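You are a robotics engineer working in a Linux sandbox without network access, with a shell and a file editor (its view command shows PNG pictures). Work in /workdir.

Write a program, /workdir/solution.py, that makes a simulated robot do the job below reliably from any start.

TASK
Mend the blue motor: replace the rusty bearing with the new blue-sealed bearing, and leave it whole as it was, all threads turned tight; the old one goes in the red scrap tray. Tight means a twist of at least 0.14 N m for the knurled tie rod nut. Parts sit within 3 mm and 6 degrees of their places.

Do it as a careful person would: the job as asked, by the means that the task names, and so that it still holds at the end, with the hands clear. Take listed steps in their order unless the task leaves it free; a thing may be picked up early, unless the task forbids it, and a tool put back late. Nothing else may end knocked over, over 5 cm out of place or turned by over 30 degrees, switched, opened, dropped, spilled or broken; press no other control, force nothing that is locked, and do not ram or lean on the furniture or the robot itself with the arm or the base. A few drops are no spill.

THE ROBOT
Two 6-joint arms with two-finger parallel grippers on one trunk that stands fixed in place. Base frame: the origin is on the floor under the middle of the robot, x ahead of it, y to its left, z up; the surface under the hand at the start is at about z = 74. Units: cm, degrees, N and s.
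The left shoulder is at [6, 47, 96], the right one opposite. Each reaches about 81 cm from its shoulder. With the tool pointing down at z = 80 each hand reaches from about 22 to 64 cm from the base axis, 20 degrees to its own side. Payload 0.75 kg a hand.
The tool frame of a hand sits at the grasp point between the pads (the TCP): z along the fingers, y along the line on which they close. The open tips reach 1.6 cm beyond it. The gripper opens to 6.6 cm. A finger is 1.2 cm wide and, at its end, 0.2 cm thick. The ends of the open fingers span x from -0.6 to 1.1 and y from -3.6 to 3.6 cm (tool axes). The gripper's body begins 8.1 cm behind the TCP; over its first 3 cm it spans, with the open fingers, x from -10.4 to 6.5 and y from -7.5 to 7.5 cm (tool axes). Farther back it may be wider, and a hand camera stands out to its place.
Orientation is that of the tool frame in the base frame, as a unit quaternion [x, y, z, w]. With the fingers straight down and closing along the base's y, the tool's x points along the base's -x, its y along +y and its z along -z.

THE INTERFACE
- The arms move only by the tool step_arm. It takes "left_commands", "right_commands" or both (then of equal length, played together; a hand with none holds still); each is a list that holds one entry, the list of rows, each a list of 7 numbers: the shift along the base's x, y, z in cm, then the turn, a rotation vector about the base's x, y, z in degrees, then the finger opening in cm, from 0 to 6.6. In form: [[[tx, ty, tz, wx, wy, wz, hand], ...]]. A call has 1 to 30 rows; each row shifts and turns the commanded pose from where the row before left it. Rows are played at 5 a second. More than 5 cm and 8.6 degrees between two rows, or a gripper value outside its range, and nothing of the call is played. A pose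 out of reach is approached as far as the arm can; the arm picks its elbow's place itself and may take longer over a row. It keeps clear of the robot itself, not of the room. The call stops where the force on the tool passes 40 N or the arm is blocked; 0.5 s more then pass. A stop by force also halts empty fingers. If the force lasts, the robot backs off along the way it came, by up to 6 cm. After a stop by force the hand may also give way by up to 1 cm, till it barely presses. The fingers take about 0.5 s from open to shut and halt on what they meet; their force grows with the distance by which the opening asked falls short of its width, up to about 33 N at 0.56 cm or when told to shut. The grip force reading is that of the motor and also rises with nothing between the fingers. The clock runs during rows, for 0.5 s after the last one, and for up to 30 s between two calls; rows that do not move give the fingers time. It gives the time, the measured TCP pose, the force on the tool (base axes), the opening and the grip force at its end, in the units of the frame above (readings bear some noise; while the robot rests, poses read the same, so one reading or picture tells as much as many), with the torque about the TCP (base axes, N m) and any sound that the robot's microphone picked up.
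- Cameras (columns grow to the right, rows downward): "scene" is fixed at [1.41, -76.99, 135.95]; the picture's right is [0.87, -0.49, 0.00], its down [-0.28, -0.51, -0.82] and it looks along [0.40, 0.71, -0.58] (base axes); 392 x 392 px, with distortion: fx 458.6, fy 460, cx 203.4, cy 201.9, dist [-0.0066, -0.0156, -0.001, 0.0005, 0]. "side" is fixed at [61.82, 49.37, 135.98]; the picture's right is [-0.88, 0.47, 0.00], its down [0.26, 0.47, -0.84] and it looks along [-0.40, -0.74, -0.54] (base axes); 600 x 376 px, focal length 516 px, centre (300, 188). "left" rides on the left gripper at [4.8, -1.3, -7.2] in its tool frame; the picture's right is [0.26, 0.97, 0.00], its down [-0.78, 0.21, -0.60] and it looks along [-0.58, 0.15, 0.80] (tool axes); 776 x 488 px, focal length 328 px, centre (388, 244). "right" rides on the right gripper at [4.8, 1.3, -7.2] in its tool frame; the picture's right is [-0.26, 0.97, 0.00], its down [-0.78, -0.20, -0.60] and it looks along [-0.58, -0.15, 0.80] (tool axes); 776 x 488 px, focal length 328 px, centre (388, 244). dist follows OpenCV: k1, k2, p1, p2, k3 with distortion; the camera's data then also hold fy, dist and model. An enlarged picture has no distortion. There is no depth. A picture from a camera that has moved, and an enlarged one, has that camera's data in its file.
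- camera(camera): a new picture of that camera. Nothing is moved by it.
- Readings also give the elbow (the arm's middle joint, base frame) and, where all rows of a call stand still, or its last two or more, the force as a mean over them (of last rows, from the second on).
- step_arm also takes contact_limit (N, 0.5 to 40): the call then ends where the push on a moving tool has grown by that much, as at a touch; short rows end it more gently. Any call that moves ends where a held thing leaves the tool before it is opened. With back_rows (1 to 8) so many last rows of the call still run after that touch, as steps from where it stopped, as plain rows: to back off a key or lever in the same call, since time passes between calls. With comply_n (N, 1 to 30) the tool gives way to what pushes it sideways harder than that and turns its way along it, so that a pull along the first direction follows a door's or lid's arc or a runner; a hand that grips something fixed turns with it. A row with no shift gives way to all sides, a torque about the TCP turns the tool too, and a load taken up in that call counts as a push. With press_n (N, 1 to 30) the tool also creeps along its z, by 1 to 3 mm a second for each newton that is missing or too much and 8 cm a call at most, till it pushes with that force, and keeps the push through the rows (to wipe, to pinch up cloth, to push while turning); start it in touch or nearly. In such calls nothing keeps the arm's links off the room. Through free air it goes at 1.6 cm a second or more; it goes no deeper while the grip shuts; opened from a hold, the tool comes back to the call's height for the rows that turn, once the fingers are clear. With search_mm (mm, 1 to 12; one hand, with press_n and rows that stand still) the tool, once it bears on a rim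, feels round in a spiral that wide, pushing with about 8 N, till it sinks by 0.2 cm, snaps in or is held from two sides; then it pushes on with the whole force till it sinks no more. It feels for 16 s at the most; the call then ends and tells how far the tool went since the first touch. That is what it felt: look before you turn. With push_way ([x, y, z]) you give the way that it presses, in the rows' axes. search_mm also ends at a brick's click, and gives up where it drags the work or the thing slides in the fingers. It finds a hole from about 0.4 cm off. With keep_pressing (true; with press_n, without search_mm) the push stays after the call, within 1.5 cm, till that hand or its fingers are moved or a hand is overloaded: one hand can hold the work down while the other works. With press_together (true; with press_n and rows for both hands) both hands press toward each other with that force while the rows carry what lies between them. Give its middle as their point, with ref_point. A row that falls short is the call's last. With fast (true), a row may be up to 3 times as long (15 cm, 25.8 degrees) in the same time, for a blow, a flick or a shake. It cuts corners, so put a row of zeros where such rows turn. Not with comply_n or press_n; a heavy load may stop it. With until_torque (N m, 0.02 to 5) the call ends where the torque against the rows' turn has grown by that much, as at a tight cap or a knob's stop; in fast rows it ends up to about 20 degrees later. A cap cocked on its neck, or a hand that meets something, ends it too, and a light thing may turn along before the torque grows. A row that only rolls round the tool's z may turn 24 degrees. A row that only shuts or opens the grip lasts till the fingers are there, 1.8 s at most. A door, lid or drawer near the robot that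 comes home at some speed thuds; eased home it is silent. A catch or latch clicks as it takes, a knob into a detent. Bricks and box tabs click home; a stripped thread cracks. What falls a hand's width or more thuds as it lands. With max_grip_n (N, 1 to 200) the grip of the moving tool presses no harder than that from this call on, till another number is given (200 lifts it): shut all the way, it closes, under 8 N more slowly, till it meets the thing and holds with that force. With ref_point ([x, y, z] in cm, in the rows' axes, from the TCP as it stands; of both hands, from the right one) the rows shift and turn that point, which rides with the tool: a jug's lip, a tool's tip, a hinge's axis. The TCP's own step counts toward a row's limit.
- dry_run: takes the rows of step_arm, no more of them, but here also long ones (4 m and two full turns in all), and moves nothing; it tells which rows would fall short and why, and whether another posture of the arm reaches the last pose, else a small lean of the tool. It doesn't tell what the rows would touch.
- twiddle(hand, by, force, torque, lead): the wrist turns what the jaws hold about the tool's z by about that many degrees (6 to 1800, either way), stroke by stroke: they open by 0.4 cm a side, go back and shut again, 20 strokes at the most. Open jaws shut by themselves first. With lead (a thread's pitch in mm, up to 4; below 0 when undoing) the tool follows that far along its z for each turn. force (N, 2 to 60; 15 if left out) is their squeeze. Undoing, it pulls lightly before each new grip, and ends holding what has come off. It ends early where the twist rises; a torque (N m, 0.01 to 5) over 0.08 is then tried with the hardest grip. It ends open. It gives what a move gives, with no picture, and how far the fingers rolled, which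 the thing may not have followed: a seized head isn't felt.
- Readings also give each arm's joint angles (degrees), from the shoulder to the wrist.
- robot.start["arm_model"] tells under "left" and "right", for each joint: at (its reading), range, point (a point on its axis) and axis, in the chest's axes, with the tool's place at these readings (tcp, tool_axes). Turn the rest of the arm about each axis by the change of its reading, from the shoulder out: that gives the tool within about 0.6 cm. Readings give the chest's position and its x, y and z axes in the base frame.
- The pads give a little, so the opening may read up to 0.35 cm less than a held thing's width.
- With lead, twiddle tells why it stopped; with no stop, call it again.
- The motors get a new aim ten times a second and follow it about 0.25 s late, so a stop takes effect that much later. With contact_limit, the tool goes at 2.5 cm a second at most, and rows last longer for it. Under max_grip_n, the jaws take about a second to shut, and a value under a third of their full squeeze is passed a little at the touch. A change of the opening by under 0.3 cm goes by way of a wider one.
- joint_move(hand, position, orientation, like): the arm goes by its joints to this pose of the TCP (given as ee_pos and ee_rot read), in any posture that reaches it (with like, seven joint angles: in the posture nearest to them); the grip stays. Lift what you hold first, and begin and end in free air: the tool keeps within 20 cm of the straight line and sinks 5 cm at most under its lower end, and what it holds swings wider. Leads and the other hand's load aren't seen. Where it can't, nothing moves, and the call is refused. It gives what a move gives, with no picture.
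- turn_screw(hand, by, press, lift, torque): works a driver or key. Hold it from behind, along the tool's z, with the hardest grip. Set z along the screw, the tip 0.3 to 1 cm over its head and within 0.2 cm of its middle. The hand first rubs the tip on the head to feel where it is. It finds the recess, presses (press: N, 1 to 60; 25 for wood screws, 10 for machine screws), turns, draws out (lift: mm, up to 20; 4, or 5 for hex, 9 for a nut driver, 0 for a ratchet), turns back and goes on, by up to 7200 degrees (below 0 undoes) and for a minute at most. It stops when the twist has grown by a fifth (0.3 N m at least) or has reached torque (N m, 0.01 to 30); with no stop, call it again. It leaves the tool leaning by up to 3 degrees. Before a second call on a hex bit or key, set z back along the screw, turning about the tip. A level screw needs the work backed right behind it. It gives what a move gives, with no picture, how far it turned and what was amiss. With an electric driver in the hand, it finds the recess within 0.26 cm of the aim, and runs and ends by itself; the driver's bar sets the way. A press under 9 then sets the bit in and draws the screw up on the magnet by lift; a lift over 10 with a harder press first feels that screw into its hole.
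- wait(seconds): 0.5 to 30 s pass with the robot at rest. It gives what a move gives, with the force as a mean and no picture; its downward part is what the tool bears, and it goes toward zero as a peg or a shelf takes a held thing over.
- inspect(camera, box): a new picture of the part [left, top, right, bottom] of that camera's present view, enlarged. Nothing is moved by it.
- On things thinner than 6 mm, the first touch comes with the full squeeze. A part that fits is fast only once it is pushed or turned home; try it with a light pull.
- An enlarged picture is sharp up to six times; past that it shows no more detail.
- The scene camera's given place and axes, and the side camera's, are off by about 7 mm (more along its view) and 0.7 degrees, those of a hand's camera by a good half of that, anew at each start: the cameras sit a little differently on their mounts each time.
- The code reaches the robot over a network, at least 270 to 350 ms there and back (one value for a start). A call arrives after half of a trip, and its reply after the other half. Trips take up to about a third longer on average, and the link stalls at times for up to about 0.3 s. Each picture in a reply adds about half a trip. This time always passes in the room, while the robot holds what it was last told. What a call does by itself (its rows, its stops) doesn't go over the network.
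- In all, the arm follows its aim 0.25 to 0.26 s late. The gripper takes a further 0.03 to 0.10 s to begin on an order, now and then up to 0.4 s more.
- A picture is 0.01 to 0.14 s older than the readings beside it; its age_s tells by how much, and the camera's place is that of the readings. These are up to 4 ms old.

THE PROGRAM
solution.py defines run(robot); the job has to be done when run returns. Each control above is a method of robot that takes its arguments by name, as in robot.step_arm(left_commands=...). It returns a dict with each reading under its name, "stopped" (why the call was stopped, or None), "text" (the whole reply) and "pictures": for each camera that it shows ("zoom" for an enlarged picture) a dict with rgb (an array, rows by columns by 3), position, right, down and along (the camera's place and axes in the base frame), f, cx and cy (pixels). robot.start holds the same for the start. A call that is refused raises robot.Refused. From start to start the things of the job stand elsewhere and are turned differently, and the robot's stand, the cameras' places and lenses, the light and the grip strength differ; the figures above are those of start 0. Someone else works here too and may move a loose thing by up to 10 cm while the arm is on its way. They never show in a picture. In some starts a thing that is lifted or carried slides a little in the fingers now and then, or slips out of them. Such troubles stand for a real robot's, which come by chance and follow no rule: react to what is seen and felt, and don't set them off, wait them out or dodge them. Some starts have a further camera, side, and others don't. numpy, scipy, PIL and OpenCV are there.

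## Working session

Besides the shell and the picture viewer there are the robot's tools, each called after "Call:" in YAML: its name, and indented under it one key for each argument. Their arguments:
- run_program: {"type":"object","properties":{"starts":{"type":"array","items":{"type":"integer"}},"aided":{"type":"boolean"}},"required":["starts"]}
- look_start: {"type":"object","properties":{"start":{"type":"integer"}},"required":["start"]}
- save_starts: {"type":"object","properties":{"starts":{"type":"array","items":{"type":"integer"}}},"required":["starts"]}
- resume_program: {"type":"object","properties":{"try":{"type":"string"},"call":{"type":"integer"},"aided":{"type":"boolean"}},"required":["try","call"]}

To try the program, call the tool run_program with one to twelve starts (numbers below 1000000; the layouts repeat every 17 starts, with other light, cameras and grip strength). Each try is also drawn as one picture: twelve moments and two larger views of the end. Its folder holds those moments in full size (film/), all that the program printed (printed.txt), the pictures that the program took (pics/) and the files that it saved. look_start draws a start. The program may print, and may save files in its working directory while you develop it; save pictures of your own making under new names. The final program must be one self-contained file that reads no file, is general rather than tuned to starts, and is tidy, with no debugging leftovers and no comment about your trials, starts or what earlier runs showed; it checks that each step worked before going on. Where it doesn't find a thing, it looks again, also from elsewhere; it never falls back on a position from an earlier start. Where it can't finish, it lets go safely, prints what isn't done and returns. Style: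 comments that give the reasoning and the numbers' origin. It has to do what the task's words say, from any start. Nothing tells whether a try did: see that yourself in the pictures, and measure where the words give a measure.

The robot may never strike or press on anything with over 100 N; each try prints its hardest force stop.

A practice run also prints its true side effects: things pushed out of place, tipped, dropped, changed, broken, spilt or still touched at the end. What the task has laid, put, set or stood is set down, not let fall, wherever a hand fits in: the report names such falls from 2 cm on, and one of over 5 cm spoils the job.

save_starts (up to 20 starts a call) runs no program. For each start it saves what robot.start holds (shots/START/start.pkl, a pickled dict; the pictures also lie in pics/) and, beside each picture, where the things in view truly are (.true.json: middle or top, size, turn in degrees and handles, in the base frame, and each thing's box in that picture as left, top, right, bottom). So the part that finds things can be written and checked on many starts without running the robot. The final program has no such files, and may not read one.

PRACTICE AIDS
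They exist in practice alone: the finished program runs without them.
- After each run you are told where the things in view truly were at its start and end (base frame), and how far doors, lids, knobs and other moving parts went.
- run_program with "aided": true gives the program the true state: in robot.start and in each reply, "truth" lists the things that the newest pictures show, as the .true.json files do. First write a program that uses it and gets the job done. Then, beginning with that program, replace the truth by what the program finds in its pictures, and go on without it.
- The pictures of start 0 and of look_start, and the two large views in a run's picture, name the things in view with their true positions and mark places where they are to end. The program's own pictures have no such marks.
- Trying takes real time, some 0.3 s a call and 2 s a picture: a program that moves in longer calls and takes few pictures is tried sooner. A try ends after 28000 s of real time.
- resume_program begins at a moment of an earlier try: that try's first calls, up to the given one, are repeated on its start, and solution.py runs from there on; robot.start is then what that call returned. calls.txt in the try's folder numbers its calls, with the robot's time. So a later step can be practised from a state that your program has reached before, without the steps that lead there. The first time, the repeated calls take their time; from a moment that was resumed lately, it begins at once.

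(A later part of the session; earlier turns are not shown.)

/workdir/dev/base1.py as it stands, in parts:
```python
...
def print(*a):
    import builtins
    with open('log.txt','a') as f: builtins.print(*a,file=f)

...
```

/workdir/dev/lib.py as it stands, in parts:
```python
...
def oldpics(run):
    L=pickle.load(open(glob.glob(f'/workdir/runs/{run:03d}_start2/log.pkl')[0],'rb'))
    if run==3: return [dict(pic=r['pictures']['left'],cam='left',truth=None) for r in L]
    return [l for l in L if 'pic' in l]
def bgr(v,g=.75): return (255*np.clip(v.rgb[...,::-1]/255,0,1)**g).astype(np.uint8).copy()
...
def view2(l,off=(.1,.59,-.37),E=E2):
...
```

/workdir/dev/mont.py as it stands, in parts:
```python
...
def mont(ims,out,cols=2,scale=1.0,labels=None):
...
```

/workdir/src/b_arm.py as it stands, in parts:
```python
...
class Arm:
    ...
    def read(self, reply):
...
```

```bash
cd /workdir; cat dev/spy.py; cat dev/fing.py; cat solution.py
```

```text
import pickle,builtins,numpy as np,cv2
class Spy:
    """dev wrapper: logs every call"""
    def __init__(s,robot):
        s._r=robot;s.start=robot.start;s.Refused=robot.Refused;s.n=0;s.calls=[];s.pics=[]
    def __getattr__(s,name):
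        f=getattr(s._r,name)
        def g(**k):
            r=f(**k);s.n+=1
            if r.get('pictures'):
                for c,p in r['pictures'].items():
                    q=dict(p);q['rgb']=cv2.imencode('.png',np.asarray(p['rgb']))[1]
                    s.pics.append(dict(n=s.n,cam=k.get('camera'),pic=q,truth=r.get('truth'),last=getattr(s,'last',None)))
                line=f"{s.n} {name} {k} pic{len(s.pics)-1}"
            else:
                s.last={a:b for a,b in r.items() if a not in('pictures','text')}
                side=k.get('hand') or ('left' if 'left_commands' in k else 'right')
                rows=k.get(side+'_commands',[[]])[0]
                d=np.sum(rows,0)[:6].round(2).tolist() if rows else ''
                o={a:b for a,b in k.items() if 'commands' not in a and a!='hand'}
                ex=[l for l in r['text'].split('\n') if not l.startswith(('left','right','chest','clock','stopped','stops so'))]
                line=f"{s.n} {side[0]} t{r.get('clock')} n{len(rows)} {d} {rows[-1][6] if rows else ''} {o or ''} -> {r.get(side+'_ee_pos')} F{r.get(side+'_mean force',r.get(side+'_force'))} Tz{r.get(side+'_ft_torque',[0,0,0])[2]} w{r.get(side+'_gripper_width')} g{r.get(side+'_gripper_force')} {r.get('stopped') or ''} {ex or ''}"
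                s.calls.append(dict(n=s.n,name=name,k=k,r=s.last))
            with open('spy.txt','a') as fh: fh.write(line+'\n')
            return r
        return g
    def dump(s): pickle.dump(dict(calls=s.calls,pics=s.pics),open('spy.pkl','wb'))
import sys,pickle,glob
for _f in sorted(glob.glob('/workdir/src/[ac]_*.py')): exec(open(_f).read())
np.set_printoptions(suppress=True,precision=3,linewidth=200)
def toolview(p,r,side):
    v=View(p);R=Rotation.from_quat(r[side+'_ee_rot']).as_matrix();t=np.array(r[side+'_ee_pos'])
    v.place=R.T@(v.place-t);v.axes=v.axes@R;v.w=r[side+'_gripper_width'];return v
V=[]
for s in range(17):
    st=pickle.load(open(f'shots/{s}/start.pkl','rb'))
    for side in('left','right'):V.append(toolview(st['pictures'][side],st,side));V[-1].key=(s,side)
for l in [l for l in pickle.load(open('runs/004_start2/log.pkl','rb')) if 'pic' in l][:4]:
    V.append(toolview(l['pic'],l['last'],'left'));V[-1].key=(2,'left');V[-1].place=V[4].place.copy();V[-1].axes=V[4].axes
print(np.array([v.place for v in V[:6]]))
keys=sorted(set(v.key for v in V))
def segs(g,w):
    xa,xb,s1,th,s2,m2,dw,m1=g;h=w/2+dw;out=[]
    for sg in(-1,1):
        A=np.array([xa,sg*h,1.6]);B=np.array([xb,sg*h,1.6]);C=np.array([xa,sg*(h+th),1.6])
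        out+=[(A,B,np.linspace(.15,.85,8)),(B,B+np.array([-s1,sg*m1,-1]),np.linspace(.1,2.5,14)),(C,C+np.array([s2,sg*m2,-1]),np.linspace(.1,1.6,12))]
    P=np.concatenate([a+(b-a)*t[:,None] for a,b,t in out]);T=np.concatenate([np.tile(b-a,(len(t),1)) for a,b,t in out])
    return P,T
g=np.array([.8,-.22,.45,.12,.45,.45,0,0]);X={k:np.zeros(6) for k in keys}
def prj(v,x,P): return v.project((P-[0,0,1.6])@turn(x[3:]).T+[0,0,1.6]-x[:3])
def normals(v,x,P,T):
    u=prj(v,x,P);t=prj(v,x,P+T*.01)-u;n=np.stack([-t[:,1],t[:,0]],1);n/=np.linalg.norm(n,axis=1)[:,None]
    I=np.array([[.3,np.sign(y)*(v.w/2+.25),.6] for y in P[:,1]]);return u,n*np.sign(np.sum(n*(u-prj(v,x,I)),1))[:,None]
for v in V: v.L=np.log(np.clip(v.blurred(.8).max(2,keepdims=True),35,90)).repeat(3,2).astype(np.float32)*40
for it,reach in enumerate([25,20,12,8,5,3,2]):
    obs=[]
    for v in V:
        P,T=segs(g,v.w);u,n=normals(v,X[v.key],P,T);d,s=find_edges(v.L,u,n,np.ones((len(P),3))/3,reach*(2 if v.f>400 else 1));obs.append((u+n*d[:,None],n,(s>3)&v.shows(u)))
    def res(z):
        o=[]
        for v,(t,n,ok) in zip(V,obs):
            k=keys.index(v.key);x=z[8+6*k:14+6*k];P,T=segs(z[:8],v.w);o.append(np.sum((prj(v,x,P)-t)*n,1)*ok)
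        xs=z[8:].reshape(-1,6)
        return np.r_[np.concatenate(o),(xs/[.5,.5,.5,.8,.8,.8]).ravel(),(z[7])*1000,(z[3]-.12)*5]
    so=least_squares(res,np.r_[g,np.concatenate([X[k] for k in keys])],loss='soft_l1',f_scale=.5,max_nfev=8)
    g=so.x[:8];X={k:so.x[8+6*i:14+6*i] for i,k in enumerate(keys)};print(g,np.median(np.abs(so.fun)),np.percentile(np.abs(so.fun),90))
xs=np.array([X[k] for k in keys]);print('mean',xs.mean(0),'sd',xs.std(0),'max',np.abs(xs).max(0));print(X[(2,'left')]);print(np.linalg.norm(xs[:,:3],axis=1))
ims=[]
for v in V[2:4]+V[-4:-2]:
    im=(255*(v.rgb[...,::-1]/255)**.6).astype(np.uint8).copy()
    for u in prj(v,X[v.key],segs(g,v.w)[0]):cv2.circle(im,tuple(int(a) for a in u),1,(0,0,255),-1)
    ims.append(im)
sys.path.insert(0,'dev');from mont import mont;mont(ims,'/tmp/m.png',2,.9)
exec(open('/workdir/dev/ex.py').read())
def run(robot):
  robot=Spy(robot)
  try:
    a=resume(robot);M=np.array([37,15.])
    over(a,[37.15,10.5],93,opening=3.3);a.grip(3.3)
    a.play(a.rolled(-180,3.3));R=turn(-RV[:,2]*-180)@RV
    a.move([37.15,10.5,88.5],R,within=.15);a.move([37.15,10.5,86.9],R,within=.1)
    unscrew(a,2)
    a.move(a.place+[0,0,5]);a.play(a.rolled(-108,0))
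    setdown(a,(38,47),76.3,3.3,'nut')
    over(a,[37.15,15],opening=5.2)
    a.move([37.15,15,88],RV,within=.1)
    a.move([37.15,15,86.3],RV,within=.1);a.grip(0);st(a,'grip','shield')
    p=a.place
    a.move(p+[0,0,2],RV,pace=.5);a.move(p+[0,0,8],RV)
    setdown(a,(27,45),76.6,5.2,'shield')
    over(a,[37.15,15],opening=4.4)
    a.move([37.15,15,88],RV,within=.1)
    a.move([37.15,15,86.05],RV,within=.1);a.grip(0);st(a,'grip','rusty')
    a.move(a.place+[0,0,6],RV,pace=.6)
    b=align(a,'rusty',0,M,90)
    probe(a,'rusty',b,89.9,88.7,[(.15,0,0),(0,.15,0),(.25,0,0),(0,-.25,0),(-.25,.25,0),(.45,0,0)])
    a.move(b+[0,0,89.9],RV,within=.1);a.glide(b+[0,0,84.8],RV,pace=.4);st(a,'seat','rusty');a.grip(4.4);a.move(b+[0,0,92],RV)
    pick(a,'shield',0,1.45,5.2);over(a,M);b=align(a,'shield',0,M,90.7)
    zs=np.array([90.,89.,88.,87.2,86.7])
    insert(a,b[:2],RV,zs+b[2],['shield'])
    probe(a,'shield',b,87.2,84.95,[(0,0,0),(0,0,1.5),(0,0,3),(0,0,-4),(.2,0,0),(0,.2,0)])
    a.move(b+[0,0,91],RV,pace=.6)
    probe(a,'shield',b,90.5,89,[(.25,0,0),(0,-.25,0),(-.3,.3,0)])
    a.move(b+[0,0,90.5],RV,within=.1);a.move(b+[0,0,87.2],RV,within=.1,pace=.5);a.glide(b+[0,0,84.85],RV,pace=.25);st(a,'seat','shield');a.grip(5.2);st(a,'open','shield');a.move(b+[0,0,92],RV)
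    for k,y in((0,19.5),(1,10.5)):
        pick(a,'nut',k,1.15,3.3);over(a,[37,y]);b=align(a,'nut',k,[37,y],87.6);pic(a,[238,50,538,240])
        a.play(a.rolled(108,0));R=turn(-RV[:,2]*108)@RV
        a.move(b+[0,0,87.3],R,within=.1);st(a,'hover','nut')
        for z in(86.8,86.4,86.1,85.9):
            a.glide(b+[0,0,z],R,pace=.2);st(a,'down %.1f'%z,'nut')
        aim=a.aim
        for s in range(11):
            ok=a.play([(*aim,0)]*3+a.rolled(-288,0)+[(*a.rolled(-288,0)[-1][:2],0)],until_torque=.15);st(a,'turn','nut')
            if not ok:break
            if s in(0,1):
                a.glide(a.place+[0,0,.7],a.rot,pace=.4);st(a,'pull','nut')
            a.grip(3.2,2);a.play(a.rolled(288,3.2));a.move(np.r_[b[:2],a.place[2]-.05],R);a.grip(0);aim=a.aim
        st(a,'end','nut');a.grip(0,1)
        for s in range(10 if k else 4):
            a.play(a.rolled(-1.5,0)+a.rolled(-1.5,0)*2);st(a,'tight lag %.2f'%turn_vector(a.aim[1]@a.rot.T)[2],'nut')
        a.grip(3.3);a.move(a.place+[0,0,7]);st(a,'left','nut');a.move(a.place,RV)
  finally:
    dump();robot.dump()
```

View /workdir/start0/pics/000_scene.png

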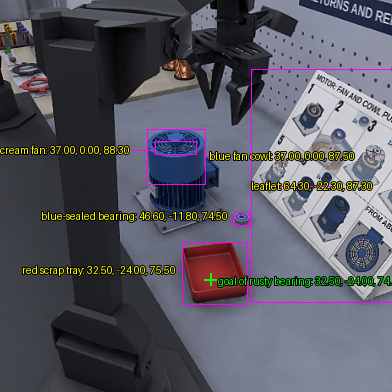

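View /workdir/start0/pics/000_left.png

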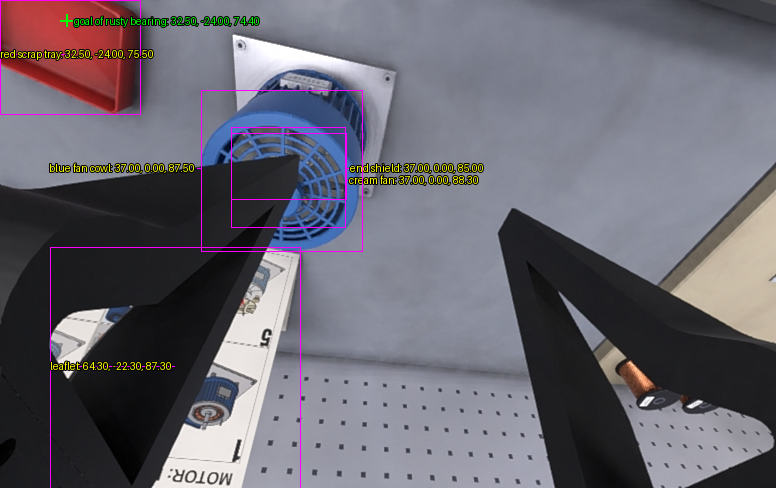

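View /workdir/start0/pics/000_right.png

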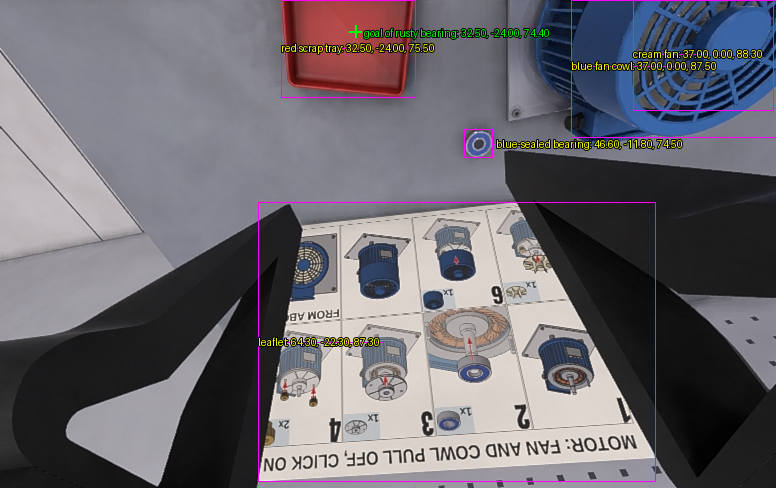

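```bash
cd /workdir && cat dev/ex.py dev/mont.py; ls shots/0 shots/0/pics; cat shots/0/pics/*scene.true.json | head -120; python3 -c "
import pickle
for s in range(17):
    st=pickle.load(open(f'shots/{s}/start.pkl','rb'))
    print(s,st['left_ee_pos'],st['right_ee_pos'],list(st['pictures']),st['chest position'],[round(x,1) for x in st['pictures']['scene']['position']],st['pictures']['scene']['rgb'].shape, st['pictures']['left']['rgb'].shape,st['pictures']['left']['f'], st['pictures']['left'].get('dist'))
"
```

```text
# exploration helpers on top of src
import sys,pickle,builtins,glob
for _f in sorted(glob.glob('/workdir/src/[ab]_*.py')): exec(compile(open(_f).read(),_f,'exec'))
np.set_printoptions(suppress=True,precision=2,linewidth=200)
def log(*a):
    with open('log.txt','a') as f: builtins.print(*a,file=f)
PICS=[]
def st(a,tag='',*names):
    T=[(t['name'][:7],t['centre'],t['yaw'],t['tilt']) for t in a.reply.get('truth',[]) if any(n in t['name'] for n in names) and not('cowl' in t['name'] and 'cowl' not in names)]
    log(tag,'t%.0f'%a.reply['clock'],a.place,'F',a.force.round(0),'Tz',a.torque[2],'w',a.width,(a.stopped or '')[:200],a.heard,T or '')
def tr(a,name,k=0): return [t for t in a.reply['truth'] if name in t['name'] and (name=='cowl' or 'cowl' not in t['name'])][k]
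def pic(a,box=None,cam=None,tag=''):
    cam=cam or a.side
    r=a.robot.inspect(camera=cam,box=box) if box else a.robot.camera(camera=cam)
    PICS.append(dict(tag=tag,pic=list(r['pictures'].values())[0],cam=cam,truth=r.get('truth'),last=a.reply))
def dump(): pickle.dump(PICS,open('log.pkl','wb'))
def resume(robot,side='left',w=6.6):
    robot.start=robot.step_arm(**{side+'_commands':[[[0,0,0,0,0,0,w]]]})
    robot.start['arm_model']=(S0:=pickle.load(open('/workdir/shots/2/start.pkl','rb')))['arm_model']
    a=Arm(robot,side);a.opening=w;a.jump(a.place,a.rot);return a
RV=turn([2,-1.5,-.9])@DOWN
OFF=np.array([.15,0,-.15])
def over(a,xy,z=95,R=RV,**k):
    if a.place[2]<z-1:a.move([*a.place[:2],z])
    a.move([xy[0],xy[1],z],R,**k)
def setdown(a,xy,z,w,name):
    over(a,xy);a.move([*xy,z+1.2],RV,within=.2);a.glide([*xy,z-.15],RV,pace=.3,push=np.array([0,0,-2.]));st(a,'down',name)
    a.grip(w);st(a,'open',name);a.move([*xy,z+6],RV)
def unscrew(a,first=0):
    for k in range(12):
        a.grip(0)
        if not a.play(a.rolled(288,0)):raise Trouble(a.stopped)
        st(a,'turn','nut');p,aim=a.place,a.aim
        if k>=first:
            a.glide(p+[0,0,.9],a.rot,pace=.4);st(a,'pull','nut')
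            if a.place[2]>p[2]+.5 and a.width>1.8:return
            a.play([(*aim,0)]*2)
        a.play([(*aim,3.2)]*2+a.rolled(-288,3.2))
    raise Trouble
sys.path.insert(0,'/workdir/dev')
from spy import Spy
def insert(a,xy,R,zs,name,push=0):
    for z in zs:
        ok=a.glide([*xy,z],R,pace=.25);st(a,'ins %.2f'%z,*name)
        if not ok or a.place[2]>z+.35: return False
    return True
def pick(a,name,k,dz,w,R=RV):
    c=np.array(tr(a,name,k)['centre'])+OFF
    over(a,c[:2],opening=w,R=R);a.move(c+[0,0,dz+2],R,within=.15);a.move(c+[0,0,dz],R,within=.12,pace=1);a.grip(0);st(a,'pick',name)
    a.move([*c[:2],95],R)
def align(a,name,k,xy,z,R=RV):
    t=np.array(tr(a,name,k)['centre']);h=a.place-t
    a.move(np.r_[xy,z]+h,R,within=.1);t=np.array(tr(a,name,k)['centre']);h=a.place-t
    return np.r_[xy,0]+h
def probe(a,name,base,z0,z1,offs,R=RV,push=None):
    for o in offs:
        Ro=turn([0,0,o[2]])@R;b=base+[o[0],o[1],0]
        a.move(b+[0,0,z0],Ro,within=.1);t0=tr(a,name)['centre']
        a.glide(b+[0,0,z1],Ro,pace=.25,push=push);st(a,f'probe {o} from {t0} miss %.2f'%(a.place[2]-b[2]-z1),name)
        a.move(b+[0,0,z0],Ro,pace=.5)
import cv2, numpy as np, sys
def mont(ims,out,cols=2,scale=1.0,labels=None):
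    ims=[cv2.imread(i) if isinstance(i,str) else i for i in ims]
    h=max(i.shape[0] for i in ims);w=max(i.shape[1] for i in ims)
    rows=(len(ims)+cols-1)//cols
    o=np.zeros((h*rows,w*cols,3),np.uint8)
    for k,i in enumerate(ims):
        y,x=k//cols*h,k%cols*w
        o[y:y+i.shape[0],x:x+i.shape[1]]=i
        if labels: cv2.putText(o,str(labels[k]),(x+4,y+int(16/scale)),0,0.5/scale,(0,255,255),max(1,int(1/scale)))
    if scale!=1:o=cv2.resize(o,None,fx=scale,fy=scale,interpolation=cv2.INTER_AREA)
    cv2.imwrite(out,o)
if __name__=='__main__':
    fs=sys.argv[4:]
    mont(fs,sys.argv[1],int(sys.argv[2]),float(sys.argv[3]),[f.split('/')[-1][:-4] for f in fs])
shots/0:
pics
start.pkl

shots/0/pics:
000_left.json
000_left.png
000_left.true.json
000_right.json
000_right.png
000_right.true.json
000_scene.json
000_scene.png
000_scene.true.json
000_side.json
000_side.png
000_side.true.json
{"time_s": 0.0, "things": [{"name": "blue-sealed bearing", "centre": [46.6, -11.8, 74.5], "size": [3.1, 3.1, 1.0], "yaw": -38.0, "tilt": 0, "foot_top_z": [74.0, 75.0], "box": [234, 212, 249, 225]}, {"name": "end shield", "centre": [37.0, 0.0, 85.0], "size": [11.0, 11.0, 2.0], "yaw": -90.0, "tilt": 0, "foot_top_z": [84.0, 86.0]}, {"name": "cream fan", "centre": [37.0, 0.0, 88.3], "size": [9.4, 9.4, 2.7], "yaw": -90.0, "tilt": 0, "foot_top_z": [86.9, 89.6], "box": [155, 141, 196, 154]}, {"name": "blue fan cowl", "centre": [37.0, 0.0, 87.5], "size": [12.3, 12.3, 7.8], "yaw": -90.0, "tilt": 0, "foot_top_z": [83.6, 91.4], "box": [147, 129, 205, 184]}, {"name": "scrap", "top": [32.5, -24.0, 74.4], "size": [11.4, 9.4], "yaw": 73.0}, {"name": "red scrap tray", "centre": [32.5, -24.0, 75.5], "size": [12.0, 10.0, 3.0], "yaw": 73.0, "tilt": 0, "foot_top_z": [74.0, 77.0], "box": [182, 242, 247,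 304]}, {"name": "leaflet", "centre": [64.3, -22.3, 87.3], "size": [42.0, 19.3, 26.5], "yaw": -95.0, "tilt": 0, "foot_top_z": [74.0, 100.5], "box": [251, 69, 409, 302]}]}0 [28.1, 6.67, 106.22] [36.03, -21.15, 106.3] ['scene', 'right', 'left', 'side'] [-0.01, -0.01, 95.99] [np.float64(1.4), np.float64(-77.0), np.float64(136.0)] (392, 392, 3) (488, 776, 3) 328.4 None
1 [28.73, 20.61, 112.7] [28.3, -5.44, 106.21] ['scene', 'right', 'left', 'side'] [0.0, -0.01, 96.0] [np.float64(6.2), np.float64(90.4), np.float64(220.9)] (392, 392, 3) (488, 776, 3) 328.4 None
2 [30.47, 18.02, 110.11] [28.52, -4.44, 106.23] ['scene', 'right', 'left', 'side'] [-0.0, -0.01, 96.0] [np.float64(-58.4), np.float64(-94.6), np.float64(183.3)] (392, 392, 3) (488, 776, 3) 328.4 None
3 [27.84, 7.65, 106.25] [31.69, -15.43, 106.33] ['scene', 'right', 'left', 'side'] [0.01, -0.0, 95.99] [np.float64(9.4), np.float64(-126.2), np.float64(158.5)] (392, 392, 3) (488, 776, 3) 328.4 None
4 [31.2, 16.6, 106.29] [27.31, -9.32, 109.12] ['scene', 'right', 'left', 'side'] [0.0, -0.01, 95.99] [np.float64(18.7), np.float64(-73.0), np.float64(189.2)] (392, 392, 3) (488, 776, 3) 328.4 None
5 [36.01, 21.25, 106.28] [27.81, -7.61, 109.67] ['scene', 'right', 'left', 'side'] [-0.0, 0.0, 96.01] [np.float64(20.3), np.float64(-71.8), np.float64(139.2)] (392, 392, 3) (488, 776, 3) 328.4 None
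6 [26.13, 12.53, 111.39] [27.08, -9.96, 106.29] ['scene', 'right', 'left', 'side'] [-0.0, -0.0, 95.99] [np.float64(14.5), np.float64(-68.1), np.float64(144.8)] (392, 392, 3) (488, 776, 3) 328.4 None
7 [31.64, 15.69, 106.34] [27.12, -9.92, 106.27] ['scene', 'right', 'left', 'side'] [-0.01, -0.0, 96.02] [np.float64(21.0), np.float64(-75.9), np.float64(135.2)] (392, 392, 3) (488, 776, 3) 328.4 None
8 [28.6, 20.89, 111.48] [27.22, -9.51, 106.31] ['scene', 'right', 'left', 'side'] [-0.01, -0.0, 96.01] [np.float64(-36.2), np.float64(-86.7), np.float64(159.1)] (392, 392, 3) (488, 776, 3) 328.4 None
9 [30.58, 73.82, 108.65] [27.64, -8.09, 106.3] ['scene', 'right', 'left', 'side'] [0.01, 0.0, 96.0] [np.float64(9.9), np.float64(-60.1), np.float64(154.0)] (392, 392, 3) (488, 776, 3) 328.4 None
10 [35.84, 21.49, 106.3] [27.81, -7.75, 109.03] ['scene', 'right', 'left', 'side'] [-0.0, 0.01, 95.99] [np.float64(-64.1), np.float64(-96.7), np.float64(186.5)] (392, 392, 3) (488, 776, 3) 328.4 None
11 [31.41, 16.26, 106.27] [27.63, -8.34, 106.25] ['scene', 'right', 'left', 'side'] [0.0, -0.01, 96.0] [np.float64(68.1), np.float64(48.0), np.float64(148.1)] (392, 392, 3) (488, 776, 3) 328.4 None
12 [27.11, 9.97, 111.26] [31.9, -15.12, 106.28] ['scene', 'right', 'left', 'side'] [-0.0, 0.01, 96.0] [np.float64(12.9), np.float64(52.0), np.float64(147.3)] (392, 392, 3) (488, 776, 3) 328.4 None
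13 [28.76, 20.67, 110.7] [28.29, -5.5, 106.22] ['scene', 'right', 'left', 'side'] [-0.01, 0.0, 96.0] [np.float64(-42.5), np.float64(62.6), np.float64(159.8)] (392, 392, 3) (488, 776, 3) 328.4 None
14 [31.57, 27.53, 116.25] [28.89, -0.13, 106.19] ['scene', 'right', 'left', 'side'] [0.01, 0.01, 96.0] [np.float64(25.2), np.float64(-61.7), np.float64(160.7)] (392, 392, 3) (488, 776, 3) 328.4 None
15 [27.59, 8.63, 106.26] [27.33, -9.24, 106.26] ['scene', 'right', 'left', 'side'] [-0.0, 0.0, 96.0] [np.float64(28.9), np.float64(-87.0), np.float64(148.3)] (392, 392, 3) (488, 776, 3) 328.4 None
16 [30.94, 17.04, 106.33] [27.89, -7.22, 106.21] ['scene', 'right', 'left', 'side'] [0.0, 0.01, 95.98] [np.float64(22.8), np.float64(-77.1), np.float64(144.0)] (392, 392, 3) (488, 776, 3) 328.4 None
```

```bash
cd /workdir && python3 dev/mont.py /tmp/m.png 6 0.8 $(for s in $(seq 0 16); do echo shots/$s/pics/000_scene.png; done) && python3 -c "
import json,glob
for s in range(17):
    T={}
    for f in glob.glob(f'shots/{s}/pics/*.true.json'):
        for t in json.load(open(f))['things']: T[t['name']]=t
    print(s,[(n[:6],T[n].get('centre',T[n].get('top'))[:2],T[n]['yaw']) for n in sorted(T) if n not in('scrap','cream fan','end shield')])
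"
```

```text
0 [('blue f', [37.0, 0.0], -90.0), ('blue-s', [46.6, -11.8], -38.0), ('leafle', [64.3, -22.3], -95.0), ('red sc', [32.5, -24.0], 73.0)]
1 [('blue f', [42.0, 15.0], -90.0), ('blue-s', [41.8, -0.6], 129.0), ('knurle', [42.0, 10.5], -90.0), ('red sc', [35.5, -13.6], -121.0)]
2 [('blue f', [37.0, 15.0], -90.0), ('blue-s', [38.3, 0.1], 3.0), ('knurle', [37.0, 10.5], -90.0), ('red sc', [33.8, -16.3], -65.0)]
3 [('blue f', [42.0, 0.0], -90.0), ('blue-s', [28.6, -4.4], -165.0), ('red sc', [32.2, -21.1], -104.0)]
4 [('blue f', [47.0, 10.0], -90.0), ('blue-s', [36.7, -2.2], -157.0), ('red sc', [50.3, -20.9], -116.0)]
5 [('blue f', [37.0, 10.0], -90.0), ('blue-s', [30.8, -3.1], 103.0), ('knurle', [37.0, 5.5], -90.0), ('leafle', [65.5, -3.4], -80.0), ('red sc', [33.7, -24.9], -69.0)]
6 [('blue f', [42.0, 10.0], -90.0), ('blue-s', [34.1, -11.3], 104.0), ('knurle', [42.0, 5.5], -90.0), ('leafle', [63.4, -10.4], -87.0), ('red sc', [40.6, -24.7], -94.0)]
7 [('blue f', [37.0, 10.0], -90.0), ('blue-s', [44.3, -5.2], 143.0), ('knurle', [37.0, 5.5], -90.0), ('leafle', [62.5, -17.4], -98.0), ('red sc', [39.4, -21.9], -124.0)]
8 [('blue f', [37.0, 10.0], -90.0), ('blue-s', [24.7, 2.3], 5.0), ('knurle', [37.0, 5.5], -90.0), ('leafle', [62.5, -22.9], -101.0), ('red sc', [33.6, -11.6], 55.0)]
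9 [('blue b', [51.0, 96.0], -90.0), ('blue f', [47.0, 10.0], -90.0), ('blue-s', [43.5, -6.8], 105.0), ('red bu', [35.0, 96.0], -90.0), ('red sc', [31.6, -17.0], -102.0)]
10 [('blue f', [42.0, 5.0], -90.0), ('blue-s', [29.2, 12.2], -115.0), ('knurle', [42.0, 0.5], -90.0), ('red sc', [36.8, -26.5], -123.0)]
11 [('blue f', [42.0, 10.0], -90.0), ('blue-s', [25.2, 0.1], -40.0), ('red sc', [34.5, -13.2], 58.0)]
12 [('blue f', [42.0, 5.0], -90.0), ('blue-s', [57.5, 11.8], 58.0), ('red sc', [32.0, -25.2], -99.0)]
13 [('blue f', [42.0, 15.0], -90.0), ('blue-s', [46.0, 2.0], -57.0), ('leafle', [62.1, -20.3], -83.0), ('red sc', [36.8, -9.5], 22.0)]
14 [('blue f', [37.0, 15.0], -90.0), ('blue-s', [24.0, 21.0], -1.0), ('knurle', [37.0, 10.5], -90.0), ('leafle', [64.2, -11.3], -75.0), ('red sc', [33.1, -8.4], 162.0)]
15 [('blue f', [37.0, 5.0], -90.0), ('blue-s', [27.5, -11.4], 151.0), ('knurle', [37.0, 9.5], -90.0), ('red sc', [38.7, -13.5], 82.0)]
16 [('blue f', [47.0, 10.0], -90.0), ('blue-s', [41.0, -4.0], 106.0), ('red sc', [41.3, -16.7], 167.0)]
```

View /tmp/m.png

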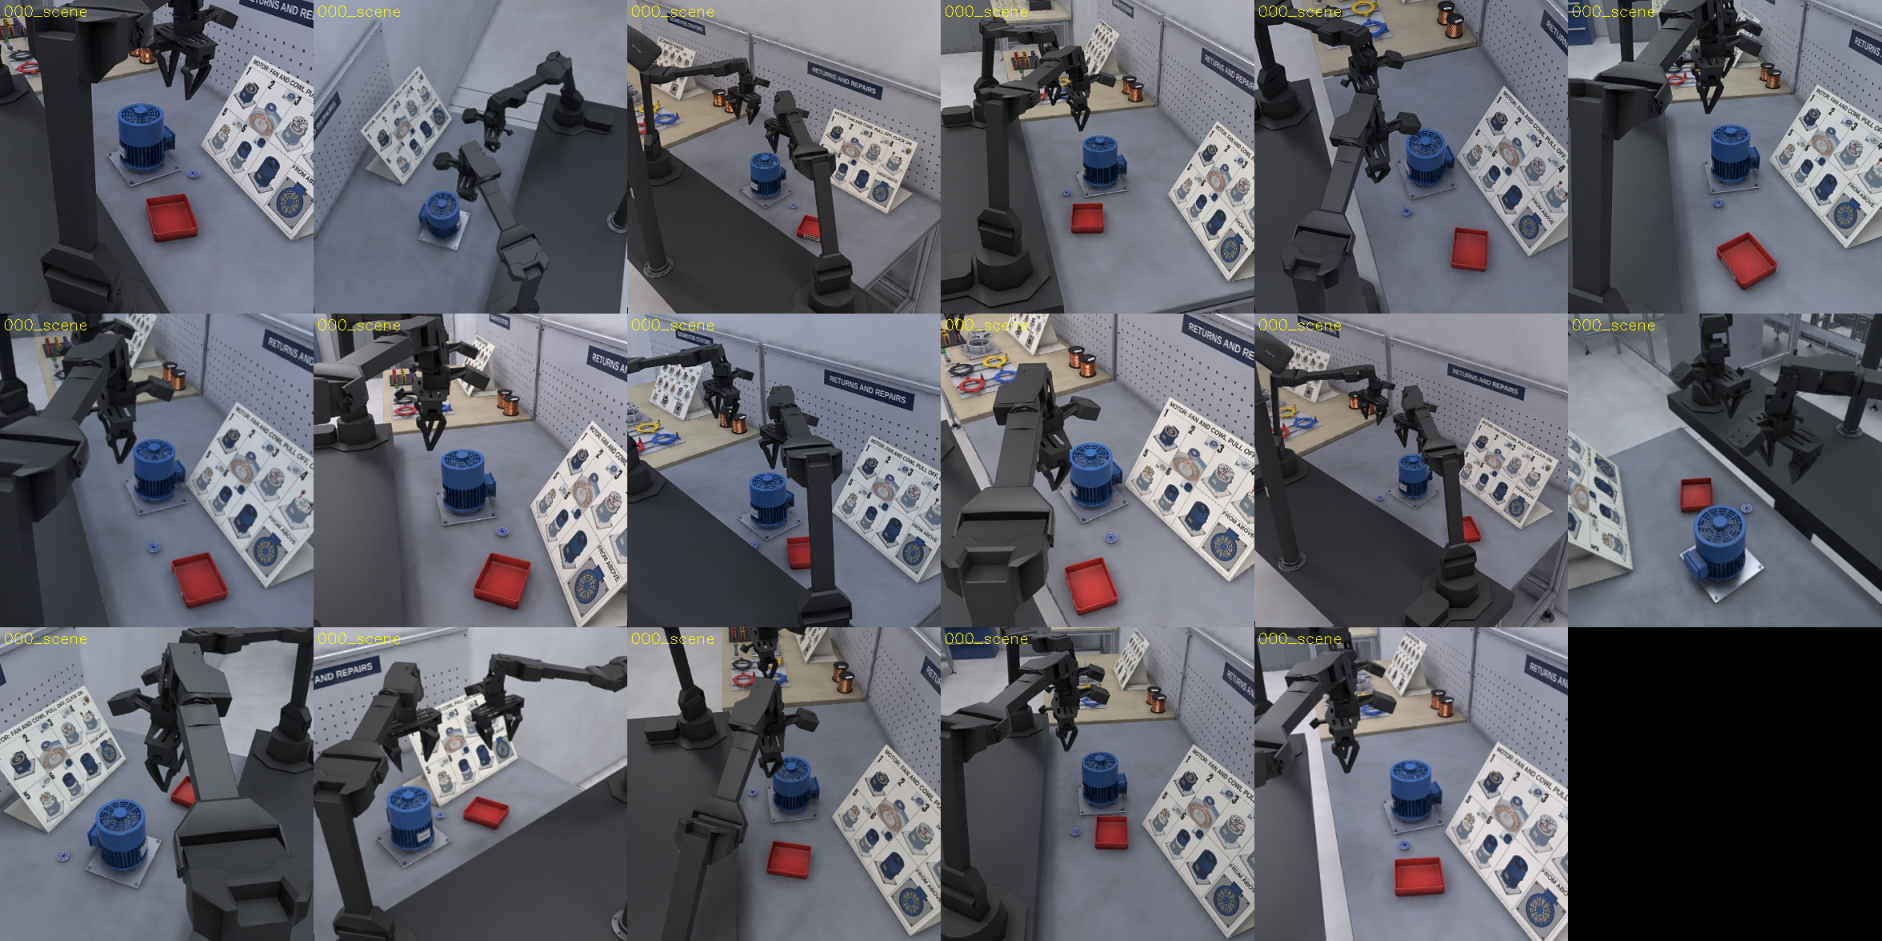

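```bash
cd /workdir && cat > /tmp/a.py <<'E'
exec(open('/workdir/dev/lib.py').read())
P3,P8,P9,P13,P14,P17,P18,P19=[oldpics(r) for r in(3,8,9,13,14,17,18,19)]
ls=[P8[1],P8[5],P9[4],P9[6],P13[4],P13[1],P18[1],P18[3],P18[4],P18[8],P18[10],P18[12]]
mont([bgr(view2(l),1) for l in ls],'/tmp/m.png',3,.8)
for l in ls:v=view2(l);print(v.f,v.size,v.tcp)
E
python3 /tmp/a.py
```

```text
328.4 [776 488] [37.   14.92 98.53]
328.4 [776 488] [36.05 14.98 98.01]
328.4 [776 488] [32.25 32.62 88.17]
328.4 [776 488] [37.32 14.95 91.05]
328.4 [776 488] [36.03 15.   94.95]
328.4 [776 488] [44.26 47.01 82.64]
328.4 [776 488] [27.07 44.99 82.4 ]
328.4 [776 488] [37.11 15.02 90.01]
843.6 [776 488] [37.11 15.02 90.  ]
843.6 [776 488] [24.92 22.04 81.72]
843.6 [776 488] [38.36  0.04 80.01]
843.6 [776 488] [37.1  15.03 91.25]
```

View /tmp/m.png

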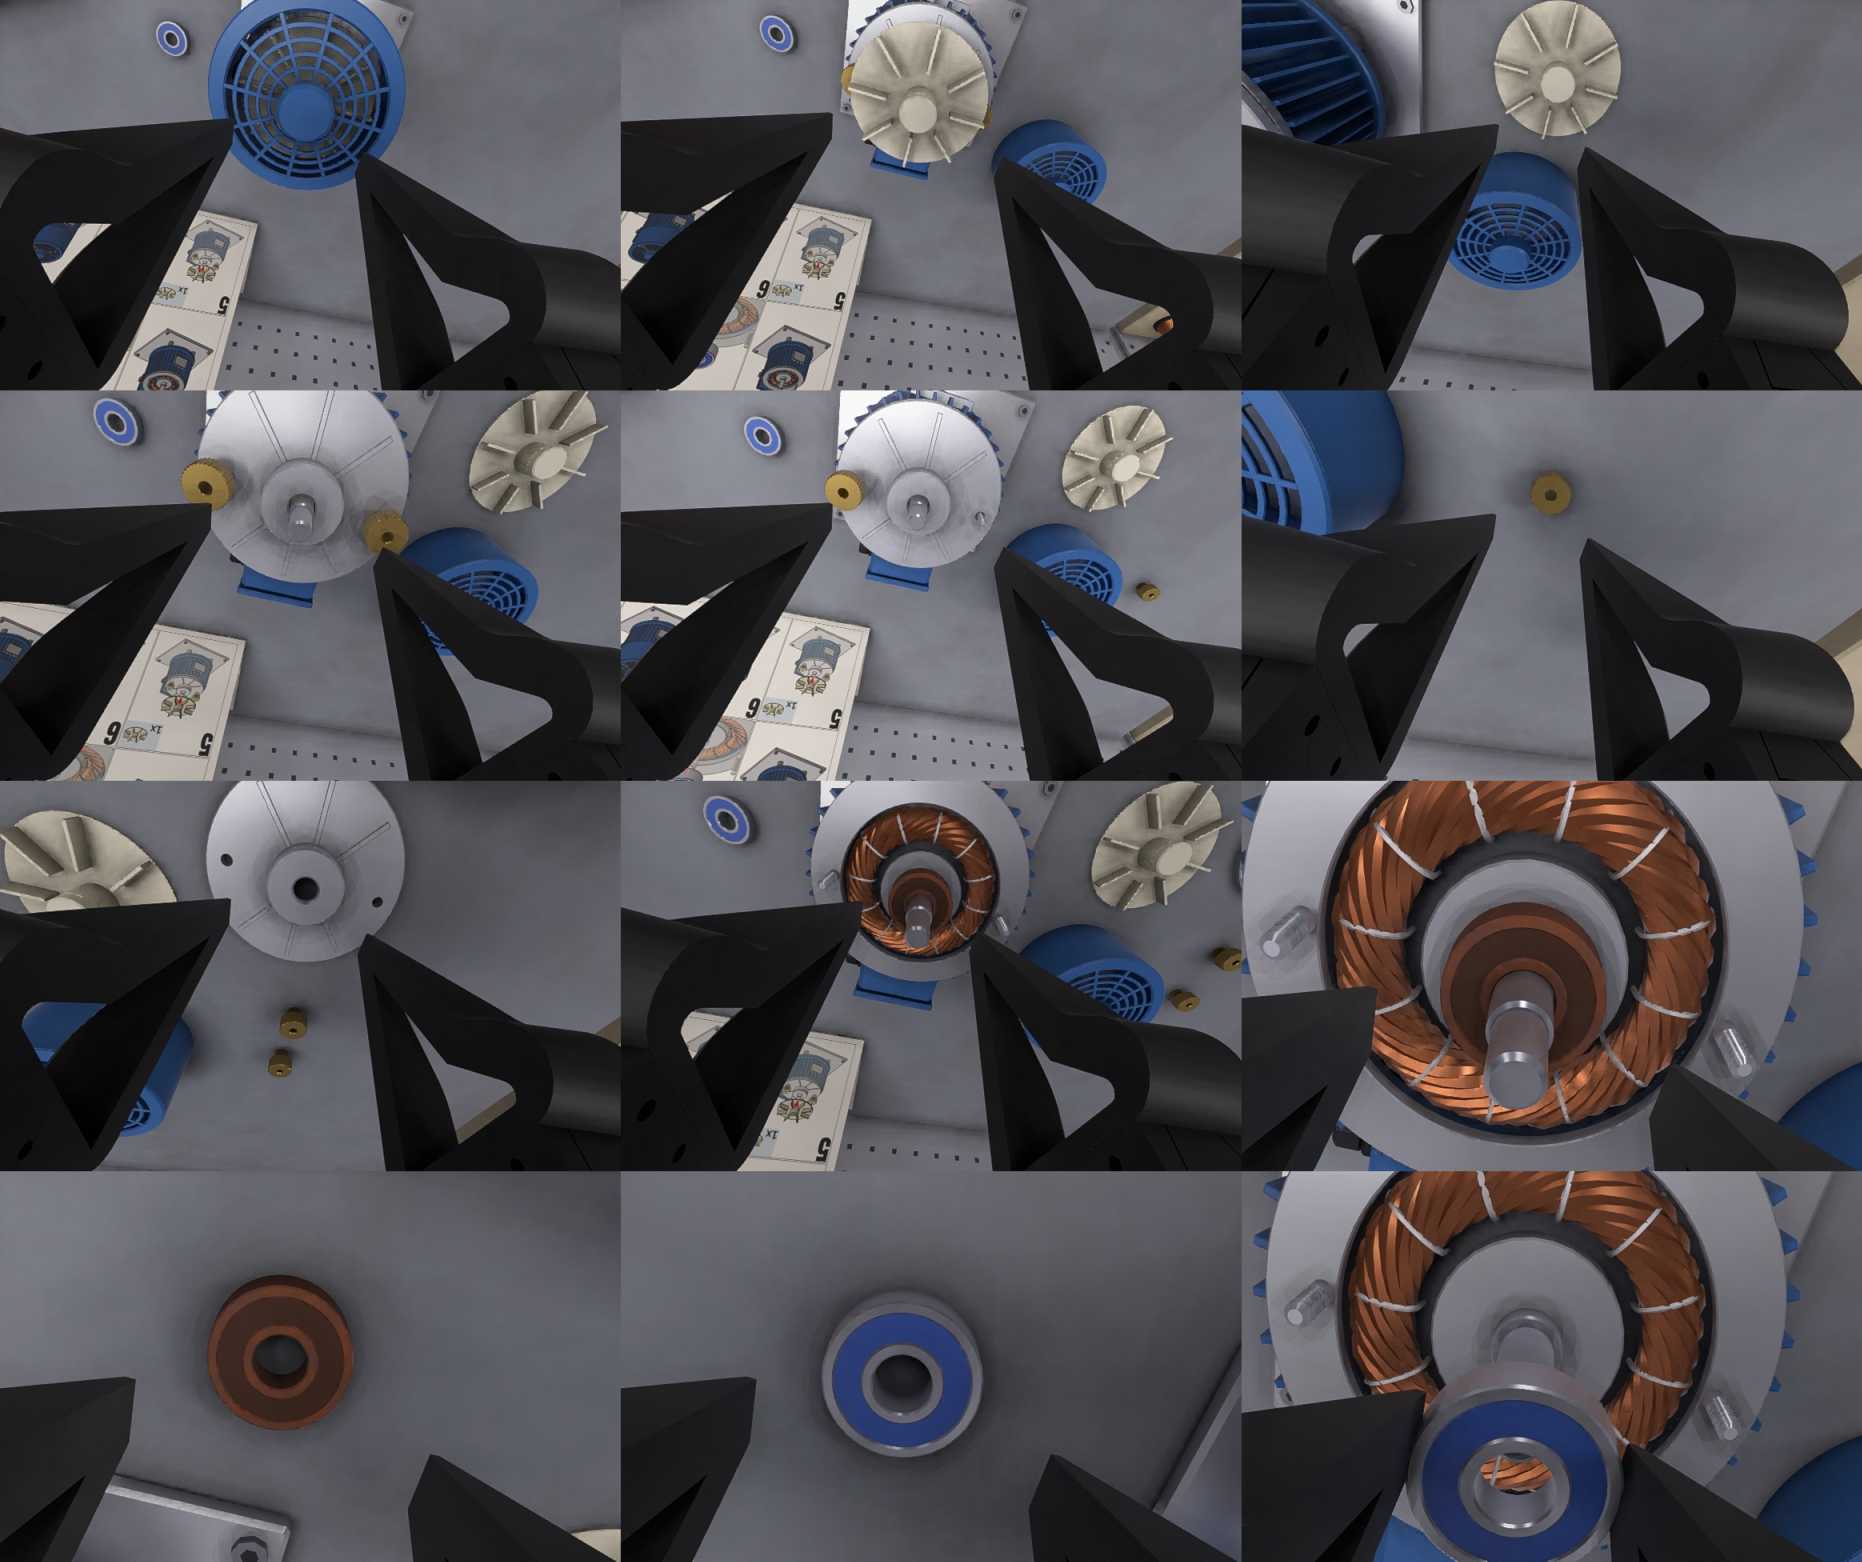

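```bash
cd /workdir && cat > /tmp/a.py <<'E'
exec(open('/workdir/dev/lib.py').read())
P3,P8,P9,P13,P14,P17,P18,P19=[oldpics(r) for r in(3,8,9,13,14,17,18,19)]
for n,P in zip((3,8,9,13,14,17,18,19),(P3,P8,P9,P13,P14,P17,P18,P19)):
    print(n,[(i,int(l['pic']['f']),round(view2(l).tcp[2],1)) for i,l in enumerate(P)])
ls=[P8[2],P8[3],P8[6],P8[7],P9[0],P9[1],P9[2],P13[5],P17[1]]
mont([bgr(view2(l),1) for l in ls],'/tmp/m.png',3,.8)
import json
for s in range(17):
    st=pickle.load(open(f'shots/{s}/start.pkl','rb'));p=st['pictures']['scene'];print(s,p['f'],p.get('fy'),p.get('dist'),st['pictures']['side'].get('dist'),st['pictures']['side']['f'])
print(p.keys(), st['pictures']['left']['right'],st['pictures']['left']['position'])
E
python3 /tmp/a.py
```

```text
3 [(0, 328, np.float64(104.4)), (1, 328, np.float64(104.4)), (2, 328, np.float64(100.3)), (3, 328, np.float64(99.8)), (4, 328, np.float64(96.4)), (5, 328, np.float64(96.0)), (6, 328, np.float64(96.0)), (7, 328, np.float64(99.2)), (8, 328, np.float64(99.4)), (9, 328, np.float64(99.3)), (10, 328, np.float64(99.4)), (11, 328, np.float64(99.5)), (12, 328, np.float64(99.8)), (13, 328, np.float64(100.0)), (14, 328, np.float64(100.0)), (15, 328, np.float64(100.0)), (16, 328, np.float64(100.0)), (17, 328, np.float64(99.9)), (18, 328, np.float64(99.7)), (19, 328, np.float64(99.4)), (20, 328, np.float64(99.6)), (21, 328, np.float64(99.6)), (22, 328, np.float64(100.1)), (23, 328, np.float64(99.7))]
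8 [(0, 328, np.float64(114.9)), (1, 328, np.float64(98.5)), (2, 328, np.float64(94.6)), (3, 328, np.float64(91.6)), (4, 328, np.float64(101.7)), (5, 328, np.float64(98.0)), (6, 328, np.float64(93.1)), (7, 328, np.float64(87.9)), (8, 516, np.float64(148.2))]
9 [(0, 843, np.float64(92.5)), (1, 328, np.float64(89.7)), (2, 552, np.float64(89.6)), (3, 328, np.float64(96.0)), (4, 328, np.float64(88.2)), (5, 328, np.float64(96.2)), (6, 328, np.float64(91.0)), (7, 552, np.float64(86.9)), (8, 328, np.float64(91.0)), (9, 328, np.float64(87.1)), (10, 328, np.float64(87.3))]
13 [(0, 843, np.float64(92.7)), (1, 328, np.float64(82.6)), (2, 843, np.float64(93.2)), (3, 328, np.float64(84.3)), (4, 328, np.float64(94.9)), (5, 843, np.float64(91.1))]
14 [(0, 843, np.float64(90.9)), (1, 328, np.float64(91.0)), (2, 328, np.float64(86.8)), (3, 328, np.float64(86.8)), (4, 328, np.float64(89.1)), (5, 2094, np.float64(178.7)), (6, 328, np.float64(86.7)), (7, 328, np.float64(95.0)), (8, 328, np.float64(91.0)), (9, 1272, np.float64(91.0))]
17 [(0, 843, np.float64(92.9)), (1, 328, np.float64(91.0)), (2, 328, np.float64(86.8)), (3, 328, np.float64(94.6)), (4, 1745, np.float64(178.7))]
18 [(0, 328, np.float64(94.2)), (1, 328, np.float64(82.4)), (2, 328, np.float64(94.9)), (3, 328, np.float64(90.0)), (4, 843, np.float64(90.0)), (5, 843, np.float64(86.0)), (6, 843, np.float64(92.0)), (7, 2094, np.float64(178.7)), (8, 843, np.float64(81.7)), (9, 843, np.float64(91.8)), (10, 843, np.float64(80.0)), (11, 843, np.float64(75.7)), (12, 843, np.float64(91.3)), (13, 843, np.float64(91.2))]
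19 [(0, 843, np.float64(88.6)), (1, 843, np.float64(88.2))]
0 458.6 460.0 [-0.01 -0.02 -0.    0.    0.  ] None 516.5
1 534.5 536.1 [-0.01 -0.02 -0.    0.    0.  ] None 329.9
2 534.5 536.1 [-0.01 -0.02 -0.    0.    0.  ] None 516.5
3 534.5 536.1 [-0.01 -0.02 -0.    0.    0.  ] None 516.5
4 534.5 536.1 [-0.01 -0.02 -0.    0.    0.  ] None 516.5
5 398.1 399.3 [-0.01 -0.02 -0.    0.    0.  ] None 516.5
6 429.9 431.2 [-0.01 -0.02 -0.    0.    0.  ] None 516.5
7 436.1 437.4 [-0.01 -0.02 -0.    0.    0.  ] None 516.5
8 534.5 536.1 [-0.01 -0.02 -0.    0.    0.  ] None 516.5
9 457.9 459.2 [-0.01 -0.02 -0.    0.    0.  ] None 516.5
10 534.5 536.1 [-0.01 -0.02 -0.    0.    0.  ] None 438.0
11 398.3 399.4 [-0.01 -0.02 -0.    0.    0.  ] None 516.5
12 401.0 402.2 [-0.01 -0.02 -0.    0.    0.  ] None 393.2
13 534.5 536.1 [-0.01 -0.02 -0.    0.    0.  ] None 516.5
14 412.3 413.5 [-0.01 -0.02 -0.    0.    0.  ] None 516.5
15 412.5 413.7 [-0.01 -0.02 -0.    0.    0.  ] None 516.5
16 449.2 450.6 [-0.01 -0.02 -0.    0.    0.  ] None 516.5
dict_keys(['position', 'right', 'down', 'along', 'f', 'cx', 'cy', 'fy', 'dist', 'model', 'age_s', 'rgb']) [-0.25  0.97  0.01] [ 26.22  15.67 113.61]
```

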